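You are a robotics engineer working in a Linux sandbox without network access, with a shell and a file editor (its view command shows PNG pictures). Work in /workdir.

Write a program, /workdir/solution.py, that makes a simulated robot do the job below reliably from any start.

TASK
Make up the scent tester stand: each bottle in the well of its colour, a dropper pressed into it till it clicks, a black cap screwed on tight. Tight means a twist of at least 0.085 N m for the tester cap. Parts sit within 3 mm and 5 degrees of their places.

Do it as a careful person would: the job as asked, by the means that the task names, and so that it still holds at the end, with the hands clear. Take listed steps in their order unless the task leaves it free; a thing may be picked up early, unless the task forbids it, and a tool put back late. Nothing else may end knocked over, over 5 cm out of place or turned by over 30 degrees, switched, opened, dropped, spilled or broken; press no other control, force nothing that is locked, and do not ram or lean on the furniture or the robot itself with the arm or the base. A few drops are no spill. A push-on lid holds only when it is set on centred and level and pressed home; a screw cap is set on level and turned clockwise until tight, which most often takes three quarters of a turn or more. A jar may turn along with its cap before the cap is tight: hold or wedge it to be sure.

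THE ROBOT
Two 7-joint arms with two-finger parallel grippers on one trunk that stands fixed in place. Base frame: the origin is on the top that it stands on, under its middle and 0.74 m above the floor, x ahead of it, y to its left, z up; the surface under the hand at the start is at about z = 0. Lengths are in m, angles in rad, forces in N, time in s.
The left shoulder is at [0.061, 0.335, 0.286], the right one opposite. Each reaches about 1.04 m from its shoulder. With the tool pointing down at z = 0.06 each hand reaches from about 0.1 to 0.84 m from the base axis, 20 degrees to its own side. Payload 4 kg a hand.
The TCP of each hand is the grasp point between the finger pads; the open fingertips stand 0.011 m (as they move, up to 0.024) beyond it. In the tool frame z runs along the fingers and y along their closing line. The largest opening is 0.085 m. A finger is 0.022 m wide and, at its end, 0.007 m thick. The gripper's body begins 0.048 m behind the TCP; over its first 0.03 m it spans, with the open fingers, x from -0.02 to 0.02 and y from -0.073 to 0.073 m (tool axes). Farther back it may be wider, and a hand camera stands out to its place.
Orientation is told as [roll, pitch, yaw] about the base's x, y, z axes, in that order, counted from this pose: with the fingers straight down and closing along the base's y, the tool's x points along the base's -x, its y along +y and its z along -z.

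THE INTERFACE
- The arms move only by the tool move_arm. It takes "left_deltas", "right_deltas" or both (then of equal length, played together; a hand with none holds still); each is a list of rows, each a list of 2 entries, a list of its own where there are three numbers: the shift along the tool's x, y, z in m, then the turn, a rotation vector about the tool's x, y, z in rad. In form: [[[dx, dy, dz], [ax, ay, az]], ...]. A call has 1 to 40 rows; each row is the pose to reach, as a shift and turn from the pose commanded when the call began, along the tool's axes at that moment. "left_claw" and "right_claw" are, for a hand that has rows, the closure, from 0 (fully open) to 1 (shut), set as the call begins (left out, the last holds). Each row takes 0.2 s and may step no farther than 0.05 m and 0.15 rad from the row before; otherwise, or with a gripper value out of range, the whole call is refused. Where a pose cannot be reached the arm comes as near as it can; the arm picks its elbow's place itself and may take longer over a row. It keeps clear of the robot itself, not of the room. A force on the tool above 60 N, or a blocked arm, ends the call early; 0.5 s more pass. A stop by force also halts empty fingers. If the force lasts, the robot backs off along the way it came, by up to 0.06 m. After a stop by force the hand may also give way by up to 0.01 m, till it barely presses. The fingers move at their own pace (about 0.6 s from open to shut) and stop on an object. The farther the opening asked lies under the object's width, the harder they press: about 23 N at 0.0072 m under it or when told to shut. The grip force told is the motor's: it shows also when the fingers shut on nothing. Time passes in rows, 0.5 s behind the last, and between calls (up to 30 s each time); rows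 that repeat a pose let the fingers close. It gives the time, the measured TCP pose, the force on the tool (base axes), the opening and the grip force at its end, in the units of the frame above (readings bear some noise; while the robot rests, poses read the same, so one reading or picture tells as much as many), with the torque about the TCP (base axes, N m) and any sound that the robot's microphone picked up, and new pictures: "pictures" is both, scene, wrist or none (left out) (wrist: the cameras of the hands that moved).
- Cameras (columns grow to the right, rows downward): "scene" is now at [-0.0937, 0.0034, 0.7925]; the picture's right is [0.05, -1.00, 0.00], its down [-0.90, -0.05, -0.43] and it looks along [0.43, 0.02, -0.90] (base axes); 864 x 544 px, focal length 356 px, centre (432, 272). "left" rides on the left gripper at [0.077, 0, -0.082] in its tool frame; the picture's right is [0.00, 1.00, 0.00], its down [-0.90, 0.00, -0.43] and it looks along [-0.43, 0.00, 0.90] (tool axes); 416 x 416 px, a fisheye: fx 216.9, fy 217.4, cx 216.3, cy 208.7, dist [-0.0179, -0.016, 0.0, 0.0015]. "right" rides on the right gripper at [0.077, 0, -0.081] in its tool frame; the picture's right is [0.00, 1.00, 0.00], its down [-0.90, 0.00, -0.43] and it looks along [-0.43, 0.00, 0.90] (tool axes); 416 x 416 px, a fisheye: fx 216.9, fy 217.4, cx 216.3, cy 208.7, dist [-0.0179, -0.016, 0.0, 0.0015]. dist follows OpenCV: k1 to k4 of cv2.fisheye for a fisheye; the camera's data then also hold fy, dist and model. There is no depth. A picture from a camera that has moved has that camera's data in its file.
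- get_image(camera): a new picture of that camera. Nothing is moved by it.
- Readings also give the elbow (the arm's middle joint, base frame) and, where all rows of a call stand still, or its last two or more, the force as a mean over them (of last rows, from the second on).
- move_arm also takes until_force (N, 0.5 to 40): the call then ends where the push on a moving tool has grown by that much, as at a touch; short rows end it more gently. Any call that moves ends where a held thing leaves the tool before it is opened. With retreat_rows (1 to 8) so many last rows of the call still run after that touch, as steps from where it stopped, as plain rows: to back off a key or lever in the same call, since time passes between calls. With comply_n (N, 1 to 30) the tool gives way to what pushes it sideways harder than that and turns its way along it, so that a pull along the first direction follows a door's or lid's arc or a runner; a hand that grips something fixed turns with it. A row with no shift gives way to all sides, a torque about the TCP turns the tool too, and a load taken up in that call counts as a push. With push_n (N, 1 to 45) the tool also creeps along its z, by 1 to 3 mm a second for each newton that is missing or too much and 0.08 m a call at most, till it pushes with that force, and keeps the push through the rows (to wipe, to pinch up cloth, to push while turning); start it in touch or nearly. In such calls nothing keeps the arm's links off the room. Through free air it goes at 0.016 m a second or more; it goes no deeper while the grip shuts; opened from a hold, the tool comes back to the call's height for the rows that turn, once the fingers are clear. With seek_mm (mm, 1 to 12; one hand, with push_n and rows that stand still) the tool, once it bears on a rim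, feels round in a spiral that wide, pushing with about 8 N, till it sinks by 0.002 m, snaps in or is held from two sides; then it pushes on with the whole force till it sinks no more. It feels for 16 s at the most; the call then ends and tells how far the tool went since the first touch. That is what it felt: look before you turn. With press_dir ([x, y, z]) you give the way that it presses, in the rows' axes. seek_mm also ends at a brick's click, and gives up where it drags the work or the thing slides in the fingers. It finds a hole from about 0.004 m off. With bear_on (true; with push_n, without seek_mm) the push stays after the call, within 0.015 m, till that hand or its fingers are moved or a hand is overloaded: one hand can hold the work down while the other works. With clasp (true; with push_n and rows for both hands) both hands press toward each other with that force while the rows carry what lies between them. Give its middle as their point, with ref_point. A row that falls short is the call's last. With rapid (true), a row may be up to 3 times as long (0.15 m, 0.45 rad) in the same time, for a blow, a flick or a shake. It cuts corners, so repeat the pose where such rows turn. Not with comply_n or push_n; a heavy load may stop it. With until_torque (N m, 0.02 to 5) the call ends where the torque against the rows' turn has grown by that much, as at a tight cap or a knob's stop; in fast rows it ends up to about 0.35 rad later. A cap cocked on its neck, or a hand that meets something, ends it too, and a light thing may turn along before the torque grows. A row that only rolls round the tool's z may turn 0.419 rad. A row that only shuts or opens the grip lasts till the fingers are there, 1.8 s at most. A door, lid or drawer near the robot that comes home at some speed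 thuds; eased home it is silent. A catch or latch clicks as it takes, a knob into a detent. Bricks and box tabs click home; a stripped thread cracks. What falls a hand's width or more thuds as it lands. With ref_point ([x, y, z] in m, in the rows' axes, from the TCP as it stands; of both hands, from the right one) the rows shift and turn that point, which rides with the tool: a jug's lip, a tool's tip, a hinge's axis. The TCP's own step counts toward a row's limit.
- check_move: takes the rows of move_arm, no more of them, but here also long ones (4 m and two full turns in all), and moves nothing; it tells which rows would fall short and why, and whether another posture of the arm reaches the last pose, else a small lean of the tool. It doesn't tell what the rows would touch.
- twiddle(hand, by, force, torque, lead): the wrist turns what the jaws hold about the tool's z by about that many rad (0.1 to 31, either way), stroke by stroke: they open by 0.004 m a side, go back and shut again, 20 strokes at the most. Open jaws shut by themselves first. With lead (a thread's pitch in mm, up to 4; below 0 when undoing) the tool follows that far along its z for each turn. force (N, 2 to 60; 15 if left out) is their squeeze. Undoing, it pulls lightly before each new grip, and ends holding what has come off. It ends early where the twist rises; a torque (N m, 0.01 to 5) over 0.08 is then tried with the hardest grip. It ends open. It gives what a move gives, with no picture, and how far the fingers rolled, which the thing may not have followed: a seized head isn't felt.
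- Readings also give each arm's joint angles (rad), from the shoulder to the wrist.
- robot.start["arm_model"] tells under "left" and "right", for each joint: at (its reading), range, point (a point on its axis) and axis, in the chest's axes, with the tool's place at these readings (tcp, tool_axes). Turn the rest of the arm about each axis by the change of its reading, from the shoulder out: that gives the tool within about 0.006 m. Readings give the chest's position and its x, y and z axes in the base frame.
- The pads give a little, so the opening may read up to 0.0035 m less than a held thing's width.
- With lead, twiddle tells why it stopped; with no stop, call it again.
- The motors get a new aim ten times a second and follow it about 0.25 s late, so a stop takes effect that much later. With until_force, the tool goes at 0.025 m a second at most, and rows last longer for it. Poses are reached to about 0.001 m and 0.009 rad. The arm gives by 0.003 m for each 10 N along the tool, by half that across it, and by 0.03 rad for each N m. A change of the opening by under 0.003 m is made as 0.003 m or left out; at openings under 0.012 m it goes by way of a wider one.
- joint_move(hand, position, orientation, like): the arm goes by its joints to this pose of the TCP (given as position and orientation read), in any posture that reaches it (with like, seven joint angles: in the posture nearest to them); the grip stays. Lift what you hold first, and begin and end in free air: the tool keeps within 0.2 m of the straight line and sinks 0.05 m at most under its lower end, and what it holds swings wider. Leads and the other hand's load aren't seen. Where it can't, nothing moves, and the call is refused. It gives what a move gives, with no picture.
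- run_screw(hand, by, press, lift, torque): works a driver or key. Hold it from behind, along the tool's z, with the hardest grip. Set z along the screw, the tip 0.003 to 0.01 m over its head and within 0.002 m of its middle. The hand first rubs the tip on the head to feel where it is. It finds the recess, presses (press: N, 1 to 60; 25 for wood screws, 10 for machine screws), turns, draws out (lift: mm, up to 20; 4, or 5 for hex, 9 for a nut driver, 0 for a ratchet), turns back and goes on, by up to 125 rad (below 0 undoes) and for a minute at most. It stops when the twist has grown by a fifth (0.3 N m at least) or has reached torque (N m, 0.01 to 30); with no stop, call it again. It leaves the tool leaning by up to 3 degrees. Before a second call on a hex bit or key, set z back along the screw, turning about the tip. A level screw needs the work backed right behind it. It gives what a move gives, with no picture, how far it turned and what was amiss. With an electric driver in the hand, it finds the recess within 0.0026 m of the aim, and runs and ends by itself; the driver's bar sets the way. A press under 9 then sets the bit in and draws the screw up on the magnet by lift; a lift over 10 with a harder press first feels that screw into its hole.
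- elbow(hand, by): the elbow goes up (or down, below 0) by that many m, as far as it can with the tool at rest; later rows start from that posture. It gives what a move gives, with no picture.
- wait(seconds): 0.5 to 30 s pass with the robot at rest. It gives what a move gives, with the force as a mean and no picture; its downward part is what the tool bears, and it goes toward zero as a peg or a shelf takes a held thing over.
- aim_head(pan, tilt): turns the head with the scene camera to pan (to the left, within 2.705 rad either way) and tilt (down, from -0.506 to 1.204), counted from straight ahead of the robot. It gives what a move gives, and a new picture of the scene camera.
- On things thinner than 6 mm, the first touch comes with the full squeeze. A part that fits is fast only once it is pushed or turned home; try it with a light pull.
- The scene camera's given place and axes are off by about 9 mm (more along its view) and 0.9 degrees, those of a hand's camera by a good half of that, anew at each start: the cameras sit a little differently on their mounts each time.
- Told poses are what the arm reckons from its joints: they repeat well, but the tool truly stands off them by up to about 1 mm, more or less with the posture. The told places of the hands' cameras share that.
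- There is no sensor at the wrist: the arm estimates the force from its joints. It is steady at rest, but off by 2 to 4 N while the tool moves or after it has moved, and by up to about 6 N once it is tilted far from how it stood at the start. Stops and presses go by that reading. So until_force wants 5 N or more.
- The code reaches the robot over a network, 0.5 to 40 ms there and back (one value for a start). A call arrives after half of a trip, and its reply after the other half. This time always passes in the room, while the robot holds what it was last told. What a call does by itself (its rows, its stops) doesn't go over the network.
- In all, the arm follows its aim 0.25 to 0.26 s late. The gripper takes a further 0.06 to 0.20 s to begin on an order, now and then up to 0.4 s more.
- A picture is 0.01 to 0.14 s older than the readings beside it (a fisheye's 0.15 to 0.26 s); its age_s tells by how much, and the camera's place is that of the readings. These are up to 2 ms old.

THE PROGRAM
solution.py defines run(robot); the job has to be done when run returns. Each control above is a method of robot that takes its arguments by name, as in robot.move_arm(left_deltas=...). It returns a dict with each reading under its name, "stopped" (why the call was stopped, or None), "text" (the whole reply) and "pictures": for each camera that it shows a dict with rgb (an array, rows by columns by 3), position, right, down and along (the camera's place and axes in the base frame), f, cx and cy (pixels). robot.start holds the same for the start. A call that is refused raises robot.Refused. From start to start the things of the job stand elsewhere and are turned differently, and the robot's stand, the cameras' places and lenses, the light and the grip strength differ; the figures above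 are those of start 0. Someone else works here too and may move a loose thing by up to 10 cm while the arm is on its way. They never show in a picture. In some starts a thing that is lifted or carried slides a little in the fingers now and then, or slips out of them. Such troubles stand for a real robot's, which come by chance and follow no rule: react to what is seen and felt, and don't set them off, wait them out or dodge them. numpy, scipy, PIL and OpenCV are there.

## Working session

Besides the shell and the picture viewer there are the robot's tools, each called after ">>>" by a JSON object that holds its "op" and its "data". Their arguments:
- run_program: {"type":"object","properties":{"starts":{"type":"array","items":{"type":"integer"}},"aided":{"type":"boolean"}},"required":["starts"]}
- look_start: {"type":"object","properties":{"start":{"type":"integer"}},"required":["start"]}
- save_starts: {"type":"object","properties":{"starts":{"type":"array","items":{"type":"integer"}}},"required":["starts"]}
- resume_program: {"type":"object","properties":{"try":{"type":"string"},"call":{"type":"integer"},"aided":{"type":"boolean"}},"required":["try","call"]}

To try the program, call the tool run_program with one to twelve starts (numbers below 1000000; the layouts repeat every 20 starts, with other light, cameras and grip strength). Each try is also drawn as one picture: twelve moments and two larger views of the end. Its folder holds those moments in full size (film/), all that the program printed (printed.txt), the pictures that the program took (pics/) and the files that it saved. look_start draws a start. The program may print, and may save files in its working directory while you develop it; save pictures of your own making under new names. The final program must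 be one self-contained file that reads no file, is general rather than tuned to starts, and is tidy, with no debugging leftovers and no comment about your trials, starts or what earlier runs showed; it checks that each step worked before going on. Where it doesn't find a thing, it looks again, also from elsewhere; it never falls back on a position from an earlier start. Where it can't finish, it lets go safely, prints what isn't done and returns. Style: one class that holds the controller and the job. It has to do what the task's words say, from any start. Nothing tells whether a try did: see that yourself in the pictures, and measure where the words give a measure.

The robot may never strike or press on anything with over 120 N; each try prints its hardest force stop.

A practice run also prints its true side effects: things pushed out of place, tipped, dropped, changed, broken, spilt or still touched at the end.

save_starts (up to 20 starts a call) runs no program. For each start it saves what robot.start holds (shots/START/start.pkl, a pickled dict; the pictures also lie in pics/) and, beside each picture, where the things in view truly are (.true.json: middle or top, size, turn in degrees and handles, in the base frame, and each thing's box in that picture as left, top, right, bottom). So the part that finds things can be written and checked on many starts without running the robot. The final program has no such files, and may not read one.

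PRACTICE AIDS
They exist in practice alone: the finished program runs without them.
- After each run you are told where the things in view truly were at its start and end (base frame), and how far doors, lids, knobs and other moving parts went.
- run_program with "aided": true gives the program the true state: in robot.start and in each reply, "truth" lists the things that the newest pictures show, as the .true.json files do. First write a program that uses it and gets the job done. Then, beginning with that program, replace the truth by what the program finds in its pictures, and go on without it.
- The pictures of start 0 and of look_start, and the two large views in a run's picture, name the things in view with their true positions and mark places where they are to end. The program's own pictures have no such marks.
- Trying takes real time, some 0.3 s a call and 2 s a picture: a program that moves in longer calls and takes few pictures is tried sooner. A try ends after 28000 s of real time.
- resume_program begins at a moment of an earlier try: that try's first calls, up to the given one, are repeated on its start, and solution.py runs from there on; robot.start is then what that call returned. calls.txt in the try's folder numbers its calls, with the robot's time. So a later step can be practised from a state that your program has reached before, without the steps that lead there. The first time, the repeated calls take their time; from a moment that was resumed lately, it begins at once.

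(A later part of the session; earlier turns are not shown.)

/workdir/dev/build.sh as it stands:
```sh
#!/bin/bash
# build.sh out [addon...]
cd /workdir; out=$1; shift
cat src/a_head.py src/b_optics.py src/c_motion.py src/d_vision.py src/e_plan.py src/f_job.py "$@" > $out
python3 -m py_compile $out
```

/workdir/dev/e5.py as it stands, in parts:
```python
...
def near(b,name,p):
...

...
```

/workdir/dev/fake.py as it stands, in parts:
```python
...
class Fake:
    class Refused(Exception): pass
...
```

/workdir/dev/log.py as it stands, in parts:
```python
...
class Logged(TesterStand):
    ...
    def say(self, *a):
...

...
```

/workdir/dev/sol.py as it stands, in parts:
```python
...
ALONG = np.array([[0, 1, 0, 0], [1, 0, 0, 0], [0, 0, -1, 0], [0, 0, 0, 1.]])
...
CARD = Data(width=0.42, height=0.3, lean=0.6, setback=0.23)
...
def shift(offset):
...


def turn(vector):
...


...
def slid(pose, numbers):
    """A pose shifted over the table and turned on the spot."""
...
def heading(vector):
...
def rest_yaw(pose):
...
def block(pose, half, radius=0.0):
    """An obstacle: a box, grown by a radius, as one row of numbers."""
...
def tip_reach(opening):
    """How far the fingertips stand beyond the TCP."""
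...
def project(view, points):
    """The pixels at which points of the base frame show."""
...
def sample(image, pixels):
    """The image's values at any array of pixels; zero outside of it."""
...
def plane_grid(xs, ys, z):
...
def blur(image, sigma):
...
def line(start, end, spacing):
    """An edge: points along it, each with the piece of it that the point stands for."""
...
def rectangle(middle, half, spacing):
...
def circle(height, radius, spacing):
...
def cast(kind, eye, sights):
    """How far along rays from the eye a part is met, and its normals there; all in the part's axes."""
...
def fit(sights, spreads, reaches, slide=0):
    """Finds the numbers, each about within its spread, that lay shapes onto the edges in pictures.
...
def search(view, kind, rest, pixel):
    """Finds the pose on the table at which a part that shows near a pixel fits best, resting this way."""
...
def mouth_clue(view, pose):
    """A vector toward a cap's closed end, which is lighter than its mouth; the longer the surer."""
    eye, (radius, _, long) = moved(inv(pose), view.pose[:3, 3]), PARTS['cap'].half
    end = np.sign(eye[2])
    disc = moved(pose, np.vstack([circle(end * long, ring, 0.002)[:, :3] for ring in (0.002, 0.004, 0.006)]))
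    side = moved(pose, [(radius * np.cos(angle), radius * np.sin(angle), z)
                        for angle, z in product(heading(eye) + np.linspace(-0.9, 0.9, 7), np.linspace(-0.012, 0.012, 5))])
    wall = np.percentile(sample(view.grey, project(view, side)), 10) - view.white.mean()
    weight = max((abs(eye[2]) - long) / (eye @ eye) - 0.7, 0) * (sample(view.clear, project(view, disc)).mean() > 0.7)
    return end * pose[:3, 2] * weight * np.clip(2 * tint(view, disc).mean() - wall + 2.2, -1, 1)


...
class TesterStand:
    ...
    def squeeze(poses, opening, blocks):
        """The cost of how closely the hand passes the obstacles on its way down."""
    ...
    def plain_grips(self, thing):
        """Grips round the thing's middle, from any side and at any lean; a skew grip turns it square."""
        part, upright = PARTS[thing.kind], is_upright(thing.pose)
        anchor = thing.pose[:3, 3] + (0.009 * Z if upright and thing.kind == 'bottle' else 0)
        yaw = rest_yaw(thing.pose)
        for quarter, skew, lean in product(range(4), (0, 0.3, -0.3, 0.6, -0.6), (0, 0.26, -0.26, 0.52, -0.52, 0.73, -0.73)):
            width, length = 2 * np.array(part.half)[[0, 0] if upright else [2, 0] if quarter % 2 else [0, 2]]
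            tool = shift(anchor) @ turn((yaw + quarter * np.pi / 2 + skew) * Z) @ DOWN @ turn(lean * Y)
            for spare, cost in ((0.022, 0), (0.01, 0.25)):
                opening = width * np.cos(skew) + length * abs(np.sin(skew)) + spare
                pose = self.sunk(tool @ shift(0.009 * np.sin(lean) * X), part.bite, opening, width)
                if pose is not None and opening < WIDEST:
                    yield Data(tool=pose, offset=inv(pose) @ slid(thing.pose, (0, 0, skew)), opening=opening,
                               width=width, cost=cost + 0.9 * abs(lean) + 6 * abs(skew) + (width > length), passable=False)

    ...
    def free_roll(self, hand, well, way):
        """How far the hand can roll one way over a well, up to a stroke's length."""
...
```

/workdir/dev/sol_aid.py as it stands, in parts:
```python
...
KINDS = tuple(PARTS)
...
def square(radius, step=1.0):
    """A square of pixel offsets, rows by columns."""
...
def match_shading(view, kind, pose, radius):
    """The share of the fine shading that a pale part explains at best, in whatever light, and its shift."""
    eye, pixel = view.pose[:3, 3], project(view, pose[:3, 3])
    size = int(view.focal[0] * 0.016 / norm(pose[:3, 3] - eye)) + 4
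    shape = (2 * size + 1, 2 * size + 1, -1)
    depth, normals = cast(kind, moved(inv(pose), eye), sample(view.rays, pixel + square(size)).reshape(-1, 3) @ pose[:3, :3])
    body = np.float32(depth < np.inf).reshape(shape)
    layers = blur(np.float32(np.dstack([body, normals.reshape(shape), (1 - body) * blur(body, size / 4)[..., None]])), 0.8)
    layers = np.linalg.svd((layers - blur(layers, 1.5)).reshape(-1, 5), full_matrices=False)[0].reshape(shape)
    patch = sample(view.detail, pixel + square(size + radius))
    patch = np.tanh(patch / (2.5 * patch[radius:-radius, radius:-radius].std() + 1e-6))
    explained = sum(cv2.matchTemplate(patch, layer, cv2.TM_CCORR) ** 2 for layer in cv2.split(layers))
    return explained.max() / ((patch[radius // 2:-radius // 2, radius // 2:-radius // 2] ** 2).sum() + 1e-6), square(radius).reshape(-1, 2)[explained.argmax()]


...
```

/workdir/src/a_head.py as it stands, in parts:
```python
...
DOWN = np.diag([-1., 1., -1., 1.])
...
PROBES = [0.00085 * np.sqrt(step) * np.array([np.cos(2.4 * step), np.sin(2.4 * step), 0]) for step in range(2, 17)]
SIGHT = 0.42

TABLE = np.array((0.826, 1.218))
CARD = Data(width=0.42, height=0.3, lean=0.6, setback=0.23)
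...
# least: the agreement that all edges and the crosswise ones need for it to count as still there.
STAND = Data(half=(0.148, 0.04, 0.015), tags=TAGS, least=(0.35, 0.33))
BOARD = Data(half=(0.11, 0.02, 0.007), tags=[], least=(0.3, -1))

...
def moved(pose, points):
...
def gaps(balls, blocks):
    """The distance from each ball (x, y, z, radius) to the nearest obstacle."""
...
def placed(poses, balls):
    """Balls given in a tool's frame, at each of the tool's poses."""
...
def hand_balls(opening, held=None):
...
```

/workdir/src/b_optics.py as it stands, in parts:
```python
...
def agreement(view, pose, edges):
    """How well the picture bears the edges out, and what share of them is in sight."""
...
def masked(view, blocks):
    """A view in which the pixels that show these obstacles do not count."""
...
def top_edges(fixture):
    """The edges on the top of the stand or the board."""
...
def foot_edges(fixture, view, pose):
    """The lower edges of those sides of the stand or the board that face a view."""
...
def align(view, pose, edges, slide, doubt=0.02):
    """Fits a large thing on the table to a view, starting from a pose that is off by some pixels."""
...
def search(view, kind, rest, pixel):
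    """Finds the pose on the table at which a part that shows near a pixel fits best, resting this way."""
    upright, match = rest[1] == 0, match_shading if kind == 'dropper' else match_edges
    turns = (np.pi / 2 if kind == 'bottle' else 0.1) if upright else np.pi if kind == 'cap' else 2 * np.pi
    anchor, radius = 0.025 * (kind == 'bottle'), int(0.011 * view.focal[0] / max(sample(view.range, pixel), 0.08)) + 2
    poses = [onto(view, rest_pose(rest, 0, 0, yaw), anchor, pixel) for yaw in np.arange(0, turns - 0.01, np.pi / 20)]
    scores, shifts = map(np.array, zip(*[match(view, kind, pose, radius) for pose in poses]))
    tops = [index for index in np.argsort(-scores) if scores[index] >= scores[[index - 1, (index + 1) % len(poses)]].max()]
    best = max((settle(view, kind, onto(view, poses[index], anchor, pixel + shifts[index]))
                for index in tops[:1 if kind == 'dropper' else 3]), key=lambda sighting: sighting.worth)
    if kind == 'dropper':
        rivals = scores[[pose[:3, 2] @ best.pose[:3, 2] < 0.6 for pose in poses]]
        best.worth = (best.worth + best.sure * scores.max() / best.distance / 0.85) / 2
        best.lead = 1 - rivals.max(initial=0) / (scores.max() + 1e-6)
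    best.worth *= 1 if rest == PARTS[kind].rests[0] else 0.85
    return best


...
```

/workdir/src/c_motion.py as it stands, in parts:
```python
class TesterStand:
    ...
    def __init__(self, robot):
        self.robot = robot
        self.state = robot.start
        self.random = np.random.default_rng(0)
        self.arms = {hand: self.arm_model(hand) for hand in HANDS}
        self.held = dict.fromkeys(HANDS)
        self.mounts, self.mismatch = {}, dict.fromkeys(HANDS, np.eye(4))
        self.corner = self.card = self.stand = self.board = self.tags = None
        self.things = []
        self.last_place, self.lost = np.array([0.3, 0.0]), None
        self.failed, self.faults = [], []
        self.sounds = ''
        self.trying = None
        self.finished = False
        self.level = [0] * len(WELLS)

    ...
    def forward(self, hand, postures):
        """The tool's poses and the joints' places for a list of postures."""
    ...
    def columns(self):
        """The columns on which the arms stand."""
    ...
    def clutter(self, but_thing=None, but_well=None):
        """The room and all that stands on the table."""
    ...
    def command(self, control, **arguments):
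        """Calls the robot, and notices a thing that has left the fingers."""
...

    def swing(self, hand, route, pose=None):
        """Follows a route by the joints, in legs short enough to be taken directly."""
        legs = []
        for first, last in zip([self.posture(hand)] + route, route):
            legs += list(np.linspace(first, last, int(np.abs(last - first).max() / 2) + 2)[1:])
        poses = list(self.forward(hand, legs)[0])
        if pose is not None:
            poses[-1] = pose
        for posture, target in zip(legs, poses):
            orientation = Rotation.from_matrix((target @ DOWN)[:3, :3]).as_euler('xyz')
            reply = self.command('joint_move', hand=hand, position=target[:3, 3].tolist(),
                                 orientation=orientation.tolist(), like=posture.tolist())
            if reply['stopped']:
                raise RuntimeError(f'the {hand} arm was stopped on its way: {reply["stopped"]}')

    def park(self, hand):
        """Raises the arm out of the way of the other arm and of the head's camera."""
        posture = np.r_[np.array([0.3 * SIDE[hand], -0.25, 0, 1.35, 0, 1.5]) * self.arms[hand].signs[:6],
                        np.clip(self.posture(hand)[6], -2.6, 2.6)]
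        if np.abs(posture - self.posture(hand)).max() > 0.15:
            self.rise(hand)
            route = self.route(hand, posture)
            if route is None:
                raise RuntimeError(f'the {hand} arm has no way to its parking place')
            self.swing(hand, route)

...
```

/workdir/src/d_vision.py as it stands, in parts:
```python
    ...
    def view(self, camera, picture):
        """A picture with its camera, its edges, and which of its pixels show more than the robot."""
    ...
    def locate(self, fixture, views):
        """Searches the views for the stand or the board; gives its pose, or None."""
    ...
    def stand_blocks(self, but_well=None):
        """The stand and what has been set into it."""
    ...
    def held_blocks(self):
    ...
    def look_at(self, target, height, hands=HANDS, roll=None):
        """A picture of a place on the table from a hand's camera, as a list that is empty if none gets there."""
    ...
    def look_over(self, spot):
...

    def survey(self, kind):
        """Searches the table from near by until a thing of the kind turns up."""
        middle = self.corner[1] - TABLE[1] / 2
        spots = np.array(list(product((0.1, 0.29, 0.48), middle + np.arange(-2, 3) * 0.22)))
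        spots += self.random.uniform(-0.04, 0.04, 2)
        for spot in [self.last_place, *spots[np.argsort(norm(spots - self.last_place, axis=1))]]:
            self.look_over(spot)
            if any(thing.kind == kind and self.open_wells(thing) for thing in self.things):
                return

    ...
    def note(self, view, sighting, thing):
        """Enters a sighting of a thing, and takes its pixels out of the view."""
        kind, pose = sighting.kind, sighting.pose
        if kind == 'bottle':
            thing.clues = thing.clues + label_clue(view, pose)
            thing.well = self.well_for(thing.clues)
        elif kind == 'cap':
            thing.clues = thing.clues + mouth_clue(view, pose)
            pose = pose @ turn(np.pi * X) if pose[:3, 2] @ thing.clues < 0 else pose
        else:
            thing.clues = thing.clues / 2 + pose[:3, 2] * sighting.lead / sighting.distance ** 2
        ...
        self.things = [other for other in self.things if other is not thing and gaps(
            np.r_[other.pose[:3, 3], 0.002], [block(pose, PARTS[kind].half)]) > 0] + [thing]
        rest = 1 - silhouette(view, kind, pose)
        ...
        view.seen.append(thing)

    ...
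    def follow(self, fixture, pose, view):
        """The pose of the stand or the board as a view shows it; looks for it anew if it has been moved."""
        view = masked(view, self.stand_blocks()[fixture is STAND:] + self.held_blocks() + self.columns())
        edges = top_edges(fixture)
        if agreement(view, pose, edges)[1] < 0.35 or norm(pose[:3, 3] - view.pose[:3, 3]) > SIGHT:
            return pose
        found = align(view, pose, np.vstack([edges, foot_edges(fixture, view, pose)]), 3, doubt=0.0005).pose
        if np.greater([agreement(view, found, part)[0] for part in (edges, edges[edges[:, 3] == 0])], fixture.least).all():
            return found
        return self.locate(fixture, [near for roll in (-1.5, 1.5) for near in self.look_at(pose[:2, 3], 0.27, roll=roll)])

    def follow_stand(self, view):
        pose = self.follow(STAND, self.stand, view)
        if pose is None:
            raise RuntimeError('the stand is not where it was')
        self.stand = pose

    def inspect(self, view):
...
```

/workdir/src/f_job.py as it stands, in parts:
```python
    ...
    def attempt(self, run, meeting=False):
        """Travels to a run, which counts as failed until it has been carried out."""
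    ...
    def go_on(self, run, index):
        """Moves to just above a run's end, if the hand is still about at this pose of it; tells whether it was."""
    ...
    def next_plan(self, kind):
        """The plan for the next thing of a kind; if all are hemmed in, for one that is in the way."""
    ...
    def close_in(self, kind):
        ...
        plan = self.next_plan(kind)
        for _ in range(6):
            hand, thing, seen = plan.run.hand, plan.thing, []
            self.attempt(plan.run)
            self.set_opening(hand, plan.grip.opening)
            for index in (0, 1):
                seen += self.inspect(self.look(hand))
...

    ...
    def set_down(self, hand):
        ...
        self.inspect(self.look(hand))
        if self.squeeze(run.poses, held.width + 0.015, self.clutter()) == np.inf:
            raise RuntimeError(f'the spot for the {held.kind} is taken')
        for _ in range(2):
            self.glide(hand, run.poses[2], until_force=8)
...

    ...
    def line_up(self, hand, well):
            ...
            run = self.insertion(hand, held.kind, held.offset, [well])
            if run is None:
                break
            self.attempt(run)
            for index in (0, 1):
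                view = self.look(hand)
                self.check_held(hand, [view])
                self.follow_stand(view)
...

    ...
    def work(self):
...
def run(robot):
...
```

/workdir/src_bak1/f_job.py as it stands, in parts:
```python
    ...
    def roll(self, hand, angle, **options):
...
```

```bash
cd /workdir; python3 - <<'E'
import re,glob,numpy as np
v=[]
for f in sorted(glob.glob('runs/01[2-6]_*/trace.txt')):
    for l in open(f):
        m=re.search(r'PICK cap.*clues (\[.*?\])',l)
        if m: v.append((round(float(np.linalg.norm(eval(m.group(1)))),2),f[5:17],l.split()[0]))
v.sort(); print(len(v)); print(v[:25])
E
grep -c "upside down" runs/01[2-6]_*/trace.txt | grep -v ":0"
```

```text
221
[(0.0, '014_start17/', '1407.0'), (0.2, '016_start217', '968.3'), (0.31, '016_start208', '1070.9'), (1.15, '014_start16/', '1167.7'), (1.32, '015_start103', '748.8'), (1.4, '015_start108', '1813.6'), (1.43, '015_start103', '1402.2'), (1.46, '014_start17/', '1271.6'), (1.67, '015_start109', '1388.8'), (1.71, '012_start8/t', '752.8'), (1.77, '015_start104', '1189.2'), (1.78, '015_start105', '1466.3'), (1.81, '016_start212', '981.8'), (1.82, '016_start217', '1043.9'), (1.86, '014_start15/', '1652.6'), (1.91, '015_start102', '1349.7'), (1.91, '016_start207', '1257.0'), (1.93, '016_start203', '897.0'), (1.96, '016_start217', '1301.9'), (2.01, '012_start7/t', '617.9'), (2.12, '016_start208', '789.9'), (2.19, '014_start15/', '1847.6'), (2.38, '014_start17/', '1144.9'), (2.53, '014_start11/', '663.9'), (2.59, '012_start2/t', '913.7')]
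runs/016_start217/trace.txt:1
```

```bash
cd /workdir; cp -r src src_bak5; python3 - <<'E'
import re
def sub(f,a,b):
    s=open('src/'+f).read(); assert s.count(a)==1,(f,a,s.count(a)); open('src/'+f,'w').write(s.replace(a,b))
sub('a_head.py',"least=(0.35, 0.33))","least=(0.33, 0.3))")
sub('a_head.py',"least=(0.3, -1))","least=(0.25, -1))")
sub('b_optics.py',"best.lead = 1 - rivals.max(initial=0) / (scores.max() + 1e-6)","best.lead = 0.2 if upright else 1 - rivals.max() / (scores.max() + 1e-6)")
sub('d_vision.py',"np.r_[other.pose[:3, 3], 0.002]","np.r_[other.pose[:3, 3], 0.005]")
s=open('src/d_vision.py').read()
a=s.index("        view = masked(view, self.stand_blocks()[fixture is STAND:]"); b=s.index("    def follow_stand")
s=s[:a]+'''        view = masked(view, self.stand_blocks()[fixture is STAND:] + self.held_blocks() + self.columns())
        eye, top = view.pose[:3, 3], top_edges(fixture)
        if (agreement(view, pose, top)[1] < 0.35 or norm(pose[:3, 3] - eye) > SIGHT
                or any(norm(eye - place) < 0.02 for place in self.poor_views)):
            return pose
        edges = np.vstack([top, foot_edges(fixture, view, pose)])
        found = align(view, pose, edges, 3, doubt=0.0005).pose
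        if np.greater([agreement(view, found, part)[0] for part in (edges, edges[edges[:, 3] == 0])], fixture.least).all():
            return found
        found = self.locate(fixture, [near for roll in (-1.5, 1.5) for near in self.look_at(pose[:2, 3], 0.27, roll=roll)])
        if found is not None and norm(found[:3, 3] - pose[:3, 3]) < 0.004:
            self.poor_views.append(eye)
        return found

'''+s[b:]
open('src/d_vision.py','w').write(s)
sub('c_motion.py',"        self.things = []\n","        self.things, self.poor_views = [], []\n")
s=open('src/c_motion.py').read()
a=s.index("    def swing("); b=s.index("    def park(")
s=s[:a]+'''    def leg(self, hand, posture, pose=None, splits=2):
        """Moves the arm by its joints to a posture; if that is refused, in two halves."""
        pose = self.forward(hand, [posture])[0][0] if pose is None else pose
        orientation = Rotation.from_matrix((pose @ DOWN)[:3, :3]).as_euler('xyz')
        try:
            self.command('joint_move', hand=hand, position=pose[:3, 3].tolist(),
                         orientation=orientation.tolist(), like=posture.tolist())
        except self.robot.Refused:
            if not splits:
                raise
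            self.leg(hand, (posture + self.posture(hand)) / 2, None, splits - 1)
            self.leg(hand, posture, pose, splits - 1)
        if self.state['stopped']:
            raise RuntimeError(f'the {hand} arm was stopped on its way: {self.state["stopped"]}')

    def swing(self, hand, route, pose=None):
        """Follows a route by the joints, in legs short enough to be taken directly."""
        postures = []
        for first, last in zip([self.posture(hand)] + route, route):
            postures += list(np.linspace(first, last, int(np.abs(last - first).max() / 2) + 2)[1:])
        for posture in postures[:-1]:
            self.leg(hand, posture)
        self.leg(hand, postures[-1], pose)

'''+s[b:]
open('src/c_motion.py','w').write(s)
sub('f_job.py','''        if self.squeeze(run.poses, held.width + 0.015, self.clutter()) == np.inf:
            raise RuntimeError(f'the spot for the {held.kind} is taken')
''','''        if gaps(placed(run.poses, hand_balls(held.width + 0.015, held)), self.clutter()).min() < 0 or not self.go_on(run, 0):
            raise RuntimeError(f'the spot for the {held.kind} is not surely free')
''')
sub('f_job.py','''            if run is None:
                break
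            self.attempt(run)
            for index in (0, 1):
                view''','''            if run is None:
                held.well = None
                break
            self.attempt(run)
            for index in (0, 1):
                view''')
sub('f_job.py','''        for _ in range(6):
            hand, thing, seen = plan.run.hand''','''        for _ in range(6):
            if plan.thing.kind == 'cap' and norm(plan.thing.clues) < 0.7:
                self.look_along(plan.thing)
                plan = self.next_plan(kind)
            hand, thing, seen = plan.run.hand''')
sub('d_vision.py','''    def survey(self, kind):''','''    def look_along(self, thing):
        """Looks at a lying thing from that end of it which is nearer to the middle of the work."""
        ends = moved(thing.pose, [0.16 * Z, -0.16 * Z])[:, :2]
        self.look_over(ends[norm(ends - MIDDLE, axis=1).argmin()])

    def survey(self, kind):''')
sub('a_head.py',"SIGHT = 0.42\n","SIGHT = 0.42\nMIDDLE = np.array((0.3, 0.0))\n")
sub('c_motion.py',"np.array([0.3, 0.0]), None","MIDDLE, None")
E
awk 'length>125{print FILENAME":"FNR": "length}' src/*.py; cat dev/stress.py; cat dev/fake.py | head -120
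```

```text
src/b_optics.py:302: 159


class Stress(Logged):
    """dev only: drops things, spoils aims and fakes failures to exercise the recoveries"""
    n = {'bottle': 0, 'dropper': 0, 'cap': 0}
    picks = {'bottle': 0, 'dropper': 0, 'cap': 0}
    runs = clicks = 0
    short = False

    def coin(self):
        return int(self.robot.start['left_position'][0] * 1e4) % 2

    def line_up(self, hand, well):
        goal = super().line_up(hand, well); kind = self.held[hand].kind
        self.n[kind] += 1
        size = {('dropper', 3): .0025, ('cap', 3): .0033}.get((kind, self.n[kind]), 0)
        if size:
            a = self.state['t'] * 7.3; d = size * np.array([np.cos(a), np.sin(a), 0])
            self.say('SPOIL', kind, mm(d)); goal = shift(d) @ goal
            self.glide(hand, shift(.034 * Z) @ goal)
        return goal

    def pick(self, plan):
        super().pick(plan)
        hand, kind = plan.run.hand, plan.thing.kind
        self.picks[kind] += 1
        if (kind, self.picks[kind]) in (('bottle', 3), ('dropper', 2), ('dropper', 5), ('cap', 3)):
            self.glide(hand, shift(-(0.04 + 0.06 * (self.state['t'] * 3.7 % 1)) * Z) @ self.pose(hand))
            held = self.held[hand]
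            self.say('DROP', kind, mm(self.pose(hand)[:3, 3]))
            self.let_go(hand, held.width + 0.008)
            self.held[hand] = held
            self.set_opening(hand, 0)

    def click_in(self, hand):
        self.clicks += 1
        if self.clicks == 2:
            self.say('FORCED REGRIP')
            self.set_opening(hand, self.held[hand].width + 0.004)
            self.set_opening(hand, 0)
        super().click_in(hand)

    def stroke(self, hand, well, way):
        angle, resists = super().stroke(hand, well, way)
        return (angle / 2, True) if self.short else (angle, resists)

    def run_down(self, hand, well):
        self.runs += 1
        self.short = self.runs == 1 and self.coin()
        turned = super().run_down(hand, well)
        self.say('RUN DOWN', round(turned, 1), self.short)
        short, self.short = self.short, False
        return 16.01 if self.runs == 1 and not short else turned


def run(robot):
    Stress(robot).work()
import sys,pickle,time,os; sys.path.insert(0,'/workdir/dev')
import importlib
S=importlib.import_module(os.environ.get('MOD','sol_aid')); globals().update(vars(S))
from lay import things
BOARD={0:(.38,-.065),1:(.41,-.29),2:(.4,-.18),3:(.41,-.18),4:(.4,-.17),5:(.38,-.09),6:(.4,-.27),7:(.34,-.08),8:(.38,-.11),9:(.38,-.15),10:(.3,-.17),11:(.38,-.17),12:(.39,-.15),13:(.39,-.16),14:(.39,-.05),15:(.38,-.17),16:(.37,-.15),17:(.39,-.17),18:(.39,-.26),19:(.29,-.16)}
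class Fake:
    class Refused(Exception): pass
    def __init__(s,k,T=None):
        os.chdir('/workdir')
        s.start=pickle.load(open(f'shots/{k}/start.pkl','rb')); s.j=TesterStand(Data(start=s.start)); s.t=0
        s.q={h:s.j.posture(h) for h in HANDS}; s.w={h:.085 for h in HANDS}; s.hold={h:None for h in HANDS}; s.obj=[]; s.turned=0
        s.fixed=[dict(name='dropper board',centre=[*BOARD[k],.007],yaw=0,tilt=0)]
        for t in T or things(k):
            n=t['name'];c=t['centre'];a=np.radians(t['yaw'])
            if 'stand' in n: s.fixed.append(t); s.stand=flat(*c[:2],a)
            elif 'cap' in n: s.obj.append(Data(name=n,kind='cap',pose=rest_pose(PARTS['cap'].rests[0],*c[:2],a+np.pi)))
            elif 'insert' in n: s.obj.append(Data(name=n,kind='dropper',pose=rest_pose(PARTS['dropper'].rests[int(os.environ.get('REST',0))],*c[:2],a)))
            else: s.obj.append(Data(name=n,kind='bottle',pose=rest_pose(PARTS['bottle'].rests[0],*c[:2],a)))
        os.makedirs(f'/tmp/f{os.getpid()}',exist_ok=True); os.chdir(f'/tmp/f{os.getpid()}')
    def P(s,h): return s.j.forward(h,[s.q[h]])[0][0]
    def ik(s,h,T,q):
        q=np.array(q,float)
        for _ in range(30):
            Ps=s.j.forward(h,np.vstack([q,q+1e-4*np.eye(7)]))[0]
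            e=np.concatenate(between(Ps[0],T))
            if norm(e)<1e-5: break
            D=inv(Ps[0])@Ps[1:]; J=np.c_[D[:,:3,3],D[:,2,1],D[:,0,2],D[:,1,0]].T/1e-4
            q+=np.clip(J.T@np.linalg.solve(J@J.T+1e-5*np.eye(6),e),-.3,.3)
        return q
    def reply(s,**k):
        o=dict(t=round(s.t,1),stopped=None,text='')
        for h in HANDS:
            T=s.P(h)
            if s.hold[h]: s.hold[h][0].pose=T@s.hold[h][1]
            o.update({h+'_position':T[:3,3].tolist(),h+'_orientation':Rotation.from_matrix((T@DOWN)[:3,:3]).as_euler('xyz').tolist(),h+'_joint angles':s.q[h].tolist(),h+'_grip_width':s.w[h],h+'_contact_force':0})
        o.update(k); return o
    def aim_head(s,**k): return s.reply(pictures=s.start['pictures'])
    def wait(s,seconds): s.t+=seconds; return s.reply()
    def get_image(s,camera):
        p=dict(s.start['pictures'][camera]); T=s.P(camera); p['position']=moved(T,[.077,0,-.082]); p['rgb']=p['rgb'][:8,:8]
        tr=[dict(name=o.name,centre=o.pose[:3,3].round(4).tolist(),tilt=0,yaw=np.degrees(heading(o.pose[:3,0 if is_upright(o.pose) else 2]))+180*(o.kind=='cap')) for o in s.obj]
        return dict(pictures={camera:p},truth=tr+s.fixed)
    def joint_move(s,hand,position,orientation,like):
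        T=shift(position); T[:3,:3]=Rotation.from_euler('xyz',orientation).as_matrix(); q=s.ik(hand,T@DOWN,like)
        s.t+=.5+2.95*np.abs(q-s.q[hand]).max(); s.q[hand]=q; return s.reply()
    def check_move(s,**k): return dict(text='every row is in reach')
    def twiddle(s,hand,by,**k):
        s.t+=8; s.turned+=by; s.q[hand]=s.ik(hand,s.P(hand)@turn(by*Z)@shift(.001*Z),s.q[hand]); s.w[hand]=.038
        return s.reply(text='torque asked' if s.turned>7 else '',**{'fingers rolled':by})
    def move_arm(s,**k):
        h='left' if 'left_deltas' in k else 'right'; rows=k[h+'_deltas']; assert len(rows)<=40
        T0=s.P(h); extra={}; s.t+=.5+.2*len(rows)+2*('until_force' in k)
        for a,b in rows: s.q[h]=s.ik(h,T0@shift(a)@turn(b),s.q[h])
        if s.hold[h] and 'until_force' in k:
            o=s.hold[h][0]; c=(s.P(h)@s.hold[h][1])[:3,3]; l=moved(inv(s.stand),c)
            if abs(l[0])<.15 and abs(l[1])<.04 and c[2]<PARTS[o.kind].seat: s.q[h]=s.ik(h,shift((PARTS[o.kind].seat-c[2])*Z)@s.P(h),s.q[h]); extra['stopped']='force'; s.turned=0
        if k.get('push_n',0)>14: extra['heard']='snap'
        c=k.get(h+'_claw')
        if c is not None:
            s.t+=.6; s.reply(); s.w[h]=.085*(1-c)
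            if c<1:
                if s.hold[h] and s.hold[h][0].pose[2,3]<.043: o=s.hold[h][0]; o.pose=rested(o.kind,o.pose)
                s.hold[h]=None
            else:
                T=s.P(h); o=min(s.obj,key=lambda o:norm(o.pose[:3,3]-moved(T,.018*Z))); off=inv(T)@o.pose; p=PARTS[o.kind]
                if norm(off[:3,3]-.018*Z)<.035:
                    s.hold[h]=(o,off); s.w[h]=2*p.half[2] if abs(off[1,2])>.7 else p.head_width if off[2,2]<-.9 else p.foot_width if abs(off[0,3])>.012 else 2*p.half[0]
        return s.reply(**extra)
def go(k,T=None,tag=None):
    t=time.time(); r=Fake(k,T); j=Aided(r); j.work()
    tr=open('trace.txt').read(); open(f'/tmp/trace{tag or k}.txt','w').write(tr)
    print('start',tag or k,'cpu %.0f'%(time.time()-t),'relays',tr.count('let_go<set_down'),'parks',tr.count('swing<park'))
if __name__=='__main__' or True:
    for k in sys.argv[1:]: go(int(k))
```

```bash
cd /workdir; python3 - <<'E'
def sub(f,a,b):
    s=open('src/'+f).read(); assert s.count(a)==1,(f,a,s.count(a)); open('src/'+f,'w').write(s.replace(a,b))
sub('b_optics.py',"    return explained.max() / ((patch[radius // 2:-radius // 2, radius // 2:-radius // 2] ** 2).sum() + 1e-6), square(radius).reshape(-1, 2)[explained.argmax()]",
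"    whole = (patch[radius // 2:-radius // 2, radius // 2:-radius // 2] ** 2).sum() + 1e-6\n    return explained.max() / whole, square(radius).reshape(-1, 2)[explained.argmax()]")
E
awk 'length>120{print FILENAME":"FNR": "$0}' src/*.py
cat > dev/stress3.py <<'E'


class Stress(Logged):
    """dev only: forced set-downs, forgotten cap directions and refused joint moves"""
    picks = {'bottle': 0, 'dropper': 0, 'cap': 0}
    moves = wipes = 0

    def coin(self):
        return int(abs(self.robot.start['left_position'][0]) * 1e4) % 3

    def command(self, control, **k):
        if control == 'joint_move':
            self.moves += 1
            if self.moves % 23 == 0:
                self.say('FAKE REFUSAL')
                raise self.robot.Refused('fake')
        return super().command(control, **k)

    def pick(self, plan):
        super().pick(plan)
        kind = plan.thing.kind
        self.picks[kind] += 1
        if self.picks[kind] == 2 and kind == KINDS[self.coin()]:
            self.say('FORCED SET DOWN'); self.held[plan.run.hand].well = None

    def close_in(self, kind):
        if kind == 'cap':
            self.wipes += 1
            if self.wipes == 1 + self.coin():
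                plan = self.next_plan(kind)
                self.say('WIPE'); plan.thing.clues = np.zeros(3)
        return super().close_in(kind)

    def look_along(self, thing):
        super().look_along(thing)
        self.say('ALONG', np.round(thing.clues, 2).tolist())


def run(robot):
    Stress(robot).work()
E
dev/build.sh dev/sol_aid.py dev/log.py dev/aid.py; cd dev; OMP_NUM_THREADS=1 python3 fake.py 7 3 2>&1 | tail
```

```text
src/a_head.py:58:                     edge=-0.0065, bite=0.006, foot_width=0.0112, head_width=0.0128, openings=(0.028, 0.021), reach=0.024,
src/b_optics.py:212:         small = cv2.resize(np.dstack([tone * bare[..., None], bare]), None, fx=0.25, fy=0.25, interpolation=cv2.INTER_AREA)
src/b_optics.py:221:     return np.vstack([line(np.array((0, -half, z)), np.array((0, half, z)), 0.006) for z in (0, 0.138, 0.267, CARD.height)]
src/b_optics.py:222:                      + [line(np.array((0, y, 0)), np.array((0, y, 0.267)), 0.006) for y in (-half, -0.067, 0.067, half)])
src/b_optics.py:266:         ends = [circle(z, half, half / 3) if is_round else rectangle(z * Z, (half, half), half / 3) for z in (low, high)]
src/b_optics.py:267:         cv2.fillConvexPoly(mask, cv2.convexHull(np.int32(project(view, moved(pose, np.vstack(ends)[:, :3])).round())), 1)
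src/b_optics.py:295:     depth, normals = cast(kind, moved(inv(pose), eye), sample(view.rays, pixel + square(size)).reshape(-1, 3) @ pose[:3, :3])
src/b_optics.py:297:     layers = blur(np.float32(np.dstack([body, normals.reshape(shape), (1 - body) * blur(body, size / 4)[..., None]])), 0.8)
src/b_optics.py:322:     pose = slid(pose, fit([(view, kind, lambda numbers: slid(pose, numbers))], (0.003, 0.003, 0.15), (2.5, 1.5, 1), slide))
src/b_optics.py:338:     tops = [index for index in np.argsort(-scores) if scores[index] >= scores[[index - 1, (index + 1) % len(poses)]].max()]
src/b_optics.py:367:     clue, field = np.zeros(3), plane_grid(np.linspace(-0.03, -0.012, 5), np.linspace(-0.009, 0.009, 5), 0.015)[..., ::-1]
src/b_optics.py:383:                         for angle, z in product(heading(eye) + np.linspace(-0.9, 0.9, 7), np.linspace(-0.012, 0.012, 5))])
src/c_motion.py:115:                   block(shift([-0.1, 0, 0.5]), (0.11, 0.02, 0.5), 0.02), block(shift(0.0475 * Z), (0.07, 0.028, 0.0475)),
src/d_vision.py:11:         told[:3, :3] = Rotation.from_matrix(np.array([picture[axis] for axis in ('right', 'down', 'along')]).T).as_matrix()
src/d_vision.py:60:         grids = (plane_grid(back + across, beside, 0), plane_grid(np.arange(0, 0.6, 0.01), left + across, 0).swapaxes(0, 1))
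src/d_vision.py:122:         views = sorted(views, key=lambda view: 2 * norm(view.pose[:3, 3] - pose[:3, 3]) - agreement(view, pose, edges)[1])
src/d_vision.py:342:         if np.greater([agreement(view, found, part)[0] for part in (edges, edges[edges[:, 3] == 0])], fixture.least).all():
src/d_vision.py:344:         found = self.locate(fixture, [near for roll in (-1.5, 1.5) for near in self.look_at(pose[:2, 3], 0.27, roll=roll)])
src/e_plan.py:27:         for quarter, skew, lean in product(range(4), (0, 0.3, -0.3, 0.6, -0.6), (0, 0.26, -0.26, 0.52, -0.52, 0.73, -0.73)):
src/e_plan.py:35:                                width=width, cost=cost + 0.9 * abs(lean) + 6 * abs(skew) + (width > length), passable=False)
src/e_plan.py:44:             meeting = inv(local @ shift((part.bite - tip_reach(part.foot_width)) * Z)) @ inv(shift(part.reach * Z) @ ALONG)
src/f_job.py:90:         if gaps(placed(run.poses, hand_balls(held.width + 0.015, held)), self.clutter()).min() < 0 or not self.go_on(run, 0):
src/f_job.py:204:         reply = self.command('twiddle', hand=hand, by=way * max(self.free_roll(hand, well, way), 0.5), force=20, **options)
END t 1188.8 level [3, 3, 3, 3, 3] pics 147
start 7 cpu 26 relays 0 parks 24
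END t 1150.0 level [3, 3, 3, 3, 3] pics 142
start 3 cpu 23 relays 0 parks 24
```

```bash
cd /workdir; python3 - <<'E'
def sub(f,a,b):
    s=open('src/'+f).read(); assert s.count(a)==1,(f,a,s.count(a)); open('src/'+f,'w').write(s.replace(a,b))
sub('a_head.py',"""openings=(0.028, 0.021), reach=0.024,
                    seat=0.091, top=0.103, slack=0.0043, crease=0.7, score=0.5, least=(0.3, 0.48), shade=(5, 0.12),
""","""openings=(0.028, 0.021),
                    reach=0.024, seat=0.091, top=0.103, slack=0.0043,
                    crease=0.7, score=0.5, least=(0.3, 0.48), shade=(5, 0.12),
""")
f='b_optics.py'
sub(f,"""        small = cv2.resize(np.dstack([tone * bare[..., None], bare]), None, fx=0.25, fy=0.25, interpolation=cv2.INTER_AREA)
""","""        weighted = np.dstack([tone * bare[..., None], bare])
        small = cv2.resize(weighted, None, fx=0.25, fy=0.25, interpolation=cv2.INTER_AREA)
""")
sub(f,"""    return np.vstack([line(np.array((0, -half, z)), np.array((0, half, z)), 0.006) for z in (0, 0.138, 0.267, CARD.height)]
                     + [line(np.array((0, y, 0)), np.array((0, y, 0.267)), 0.006) for y in (-half, -0.067, 0.067, half)])
""","""    level = [line(z * Z - half * Y, z * Z + half * Y, 0.006) for z in (0, 0.138, 0.267, CARD.height)]
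    return np.vstack(level + [line(y * Y, y * Y + 0.267 * Z, 0.006) for y in (-half, -0.067, 0.067, half)])
""")
sub(f,"""        ends = [circle(z, half, half / 3) if is_round else rectangle(z * Z, (half, half), half / 3) for z in (low, high)]
        cv2.fillConvexPoly(mask, cv2.convexHull(np.int32(project(view, moved(pose, np.vstack(ends)[:, :3])).round())), 1)
""","""        ends = np.vstack([circle(z, half, half / 3) if is_round else rectangle(z * Z, (half, half), half / 3)
                          for z in (low, high)])
        cv2.fillConvexPoly(mask, cv2.convexHull(np.int32(project(view, moved(pose, ends[:, :3])).round())), 1)
""")
sub(f,"""    depth, normals = cast(kind, moved(inv(pose), eye), sample(view.rays, pixel + square(size)).reshape(-1, 3) @ pose[:3, :3])
""","""    sights = sample(view.rays, pixel + square(size)).reshape(-1, 3) @ pose[:3, :3]
    depth, normals = cast(kind, moved(inv(pose), eye), sights)
""")
sub(f,"""    layers = blur(np.float32(np.dstack([body, normals.reshape(shape), (1 - body) * blur(body, size / 4)[..., None]])), 0.8)
""","""    shadow = (1 - body) * blur(body, size / 4)[..., None]
    layers = blur(np.float32(np.dstack([body, normals.reshape(shape), shadow])), 0.8)
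""")
sub(f,"""    pose = slid(pose, fit([(view, kind, lambda numbers: slid(pose, numbers))], (0.003, 0.003, 0.15), (2.5, 1.5, 1), slide))
""","""    pose = slid(pose, fit([(view, kind, lambda numbers: slid(pose, numbers))],
                          (0.003, 0.003, 0.15), (2.5, 1.5, 1), slide))
""")
sub(f,"""    tops = [index for index in np.argsort(-scores) if scores[index] >= scores[[index - 1, (index + 1) % len(poses)]].max()]
""","""    neighbours = np.maximum(np.roll(scores, 1), np.roll(scores, -1))
    tops = [index for index in np.argsort(-scores) if scores[index] >= neighbours[index]]
""")
sub(f,"""    clue, field = np.zeros(3), plane_grid(np.linspace(-0.03, -0.012, 5), np.linspace(-0.009, 0.009, 5), 0.015)[..., ::-1]
""","""    clue = np.zeros(3)
    field = plane_grid(np.linspace(-0.03, -0.012, 5), np.linspace(-0.009, 0.009, 5), 0.015)[..., ::-1]
""")
sub(f,"""    side = moved(pose, [(radius * np.cos(angle), radius * np.sin(angle), z)
                        for angle, z in product(heading(eye) + np.linspace(-0.9, 0.9, 7), np.linspace(-0.012, 0.012, 5))])
""","""    angles = heading(eye) + np.linspace(-0.9, 0.9, 7)
    side = moved(pose, [(radius * np.cos(angle), radius * np.sin(angle), z)
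                        for angle, z in product(angles, np.linspace(-0.012, 0.012, 5))])
""")
sub('c_motion.py',"""0.02), block(shift(0.0475 * Z), (0.07, 0.028, 0.0475)),
""","""0.02),
                  block(shift(0.0475 * Z), (0.07, 0.028, 0.0475)),
""")
f='d_vision.py'
sub(f,"""        told[:3, :3] = Rotation.from_matrix(np.array([picture[axis] for axis in ('right', 'down', 'along')]).T).as_matrix()
""","""        axes = np.array([picture[axis] for axis in ('right', 'down', 'along')])
        told[:3, :3] = Rotation.from_matrix(axes.T).as_matrix()
""")
sub(f,"""beside, 0), plane_grid(np.arange(0, 0.6, 0.01)""","""beside, 0),
                 plane_grid(np.arange(0, 0.6, 0.01)""")
sub(f,"""        views = sorted(views, key=lambda view: 2 * norm(view.pose[:3, 3] - pose[:3, 3]) - agreement(view, pose, edges)[1])
        best = max((align(view, pose @ turn(angle * Z), edges, 14) for view, angle in product(views[:2], (0, np.pi))),
""","""        near = sorted(views, key=lambda view: 2 * norm((view.pose - pose)[:3, 3]) - agreement(view, pose, edges)[1])
        best = max((align(view, pose @ turn(angle * Z), edges, 14) for view, angle in product(near[:2], (0, np.pi))),
""")
sub(f,"""        if np.greater([agreement(view, found, part)[0] for part in (edges, edges[edges[:, 3] == 0])], fixture.least).all():
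            return found
        found = self.locate(fixture, [near for roll in (-1.5, 1.5) for near in self.look_at(pose[:2, 3], 0.27, roll=roll)])
""","""        scores = [agreement(view, found, part)[0] for part in (edges, edges[edges[:, 3] == 0])]
        if np.greater(scores, fixture.least).all():
            return found
        views = [near for roll in (-1.5, 1.5) for near in self.look_at(pose[:2, 3], 0.27, roll=roll)]
        found = self.locate(fixture, views)
""")
f='e_plan.py'
sub(f,"""        yaw = rest_yaw(thing.pose)
        for quarter, skew, lean in product(range(4), (0, 0.3, -0.3, 0.6, -0.6), (0, 0.26, -0.26, 0.52, -0.52, 0.73, -0.73)):
""","""        yaw, leans = rest_yaw(thing.pose), (0, 0.26, -0.26, 0.52, -0.52, 0.73, -0.73)
        for quarter, skew, lean in product(range(4), (0, 0.3, -0.3, 0.6, -0.6), leans):
""")
sub(f,"""                               width=width, cost=cost + 0.9 * abs(lean) + 6 * abs(skew) + (width > length), passable=False)
""","""                               width=width, cost=cost + 0.9 * abs(lean) + 6 * abs(skew) + (width > length),
                               passable=False)
""")
sub(f,"""            meeting = inv(local @ shift((part.bite - tip_reach(part.foot_width)) * Z)) @ inv(shift(part.reach * Z) @ ALONG)
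""","""            giver = local @ shift((part.bite - tip_reach(part.foot_width)) * Z)
            meeting = inv(giver) @ inv(shift(part.reach * Z) @ ALONG)
""")
f='f_job.py'
sub(f,"""        if gaps(placed(run.poses, hand_balls(held.width + 0.015, held)), self.clutter()).min() < 0 or not self.go_on(run, 0):
""","""        gap = gaps(placed(run.poses, hand_balls(held.width + 0.015, held)), self.clutter()).min()
        if gap < 0 or not self.go_on(run, 0):
""")
sub(f,"""        reply = self.command('twiddle', hand=hand, by=way * max(self.free_roll(hand, well, way), 0.5), force=20, **options)
""","""        angle = max(self.free_roll(hand, well, way), 0.5)
        reply = self.command('twiddle', hand=hand, by=way * angle, force=20, **options)
""")
E
awk 'length>120{print FILENAME":"FNR": "$0}' src/*.py
cat src_bak5/{a_head,b_optics,c_motion,d_vision,e_plan,f_job}.py > dev/sol_old.py; dev/build.sh dev/sol.py; python3 -m pyflakes dev/sol.py 2>&1 | head
cd dev; cat t_stock.py | head -40
```

```text
python3.13: No module named pyflakes
# replays take_stock on the logged first views; lists missed and false things
from lg import *
import time
runs=[r.split('/')[-1] for r in sorted(glob.glob('/workdir/runs/0[1-9]*_start*/log.pkl'))]
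runs=[r.split('/')[-2] for r in sorted(glob.glob('/workdir/runs/0[1-9]*_start*/trace.txt')) if r.split('/')[-2]>='012' and r.split('/')[-2][:3]!='013']
for run in runs[int(sys.argv[1])::int(sys.argv[2])]:
    j,L=load(run); j.corner=np.array(j.corner); n=next(i for i,e in enumerate(L) if e['tag']!='look_at')
    vs=[view(j,e,True) for e in L[:n]]; j.mounts=L[n]['mounts']; j.stand=L[n]['stand']; j.card=L[0]['card']; j.take_stock(vs)
    T=[]
    for e in L[:n]:
        for t in e['truth'] or []:
            if kind_of(t['name']) and not any(norm(np.array(t['centre'])-u['centre'])<.003 for u in T): T.append(t)
    miss=[(t['name'],t['centre']) for t in T if not any(x.kind==kind_of(t['name']) and norm(x.pose[:3,3]-t['centre'])<.006 for x in j.things)]
    false=[(x.kind,x.pose[:3,3].round(3).tolist()) for x in j.things if not any(x.kind==kind_of(t['name']) and norm(x.pose[:3,3]-t['centre'])<.006 for t in T)]
    print(run,len(T),len(j.things),'miss',miss,'false',false,'board',j.board is not None,flush=True)
```

```bash
cd /workdir/dev; export OMP_NUM_THREADS=1; (timeout 560 python3 t_stock.py 0 2 > /tmp/s0.txt 2>&1 & timeout 560 python3 t_stock.py 1 2 > /tmp/s1.txt 2>&1; wait); sort /tmp/s0.txt /tmp/s1.txt | cut -c1-220
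```

```text
012_start2 15 15 miss [] false [] board True
012_start3 15 15 miss [] false [] board True
012_start4 15 15 miss [] false [] board True
012_start5 15 15 miss [] false [] board True
012_start6 15 15 miss [('dropper insert', [0.325, -0.356, 0.007])] false [('dropper', [0.331, -0.347, 0.01])] board True
012_start7 15 15 miss [] false [] board True
012_start8 15 15 miss [] false [] board True
012_start9 15 15 miss [] false [] board True
014_start0 15 15 miss [] false [] board True
014_start1 15 16 miss [('dropper insert', [0.466, -0.118, 0.007]), ('dropper insert', [0.513, -0.427, 0.007])] false [('dropper', [0.507, -0.43, 0.008]), ('dropper', [0.446, 0.167, 0.008]), ('dropper', [0.447, -0.097, 0.
014_start10 15 15 miss [] false [] board True
014_start11 15 15 miss [('dropper insert', [0.221, -0.082, 0.007])] false [('dropper', [0.23, -0.068, 0.008])] board True
014_start12 15 16 miss [] false [('dropper', [0.236, 0.268, 0.01])] board True
014_start13 15 15 miss [] false [] board True
014_start14 15 15 miss [] false [] board True
014_start15 15 16 miss [] false [('dropper', [0.552, 0.361, 0.008])] board True
014_start16 15 15 miss [('dropper insert', [0.447, 0.017, 0.008])] false [('dropper', [0.451, 0.023, 0.008])] board True
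014_start17 15 16 miss [] false [('dropper', [0.437, -0.077, 0.008])] board True
014_start18 15 15 miss [('dropper insert', [0.486, -0.135, 0.007])] false [('dropper', [0.48, -0.138, 0.008])] board True
014_start19 15 15 miss [] false [] board True
015_start102 15 15 miss [('dropper insert', [0.528, 0.028, 0.007])] false [('dropper', [0.523, 0.026, 0.01])] board True
015_start103 15 15 miss [] false [] board True
015_start104 15 15 miss [] false [] board True
015_start105 15 15 miss [] false [] board True
015_start106 15 15 miss [] false [] board True
015_start107 15 16 miss [] false [('cap', [-0.051, 0.107, 0.013])] board True
015_start108 15 15 miss [] false [] board True
015_start109 15 15 miss [('dropper insert', [0.441, -0.313, 0.007])] false [('dropper', [0.433, -0.316, 0.012])] board True
016_start200 15 15 miss [] false [] board True
016_start201 15 15 miss [('dropper insert', [0.513, -0.427, 0.007]), ('dropper insert', [0.384, -0.224, 0.007])] false [('dropper', [0.509, -0.417, 0.012]), ('dropper', [0.383, -0.217, 0.008])] board True
016_start203 15 16 miss [] false [('dropper', [0.472, 0.24, 0.008])] board True
016_start206 15 15 miss [] false [] board True
016_start207 15 15 miss [('dropper insert', [0.426, 0.001, 0.007])] false [('dropper', [0.422, 0.01, 0.008])] board True
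016_start208 15 15 miss [] false [] board True
016_start210 15 15 miss [] false [] board True
016_start212 15 15 miss [] false [] board True
016_start214 15 15 miss [] false [] board True
016_start215 15 15 miss [] false [] board True
016_start217 15 15 miss [('dropper insert', [0.194, 0.012, 0.007])] false [('dropper', [0.205, 0.011, 0.012])] board True
016_start219 15 15 miss [('dropper insert', [0.302, -0.265, 0.007]), ('dropper insert', [0.377, -0.226, 0.007])] false [('dropper', [0.3, -0.259, 0.008]), ('dropper', [0.371, -0.218, 0.008])] board True
```

```bash
cd /workdir; dev/build.sh solution.py dev/log.py dev/stress3.py
```

```text
(no output)
```

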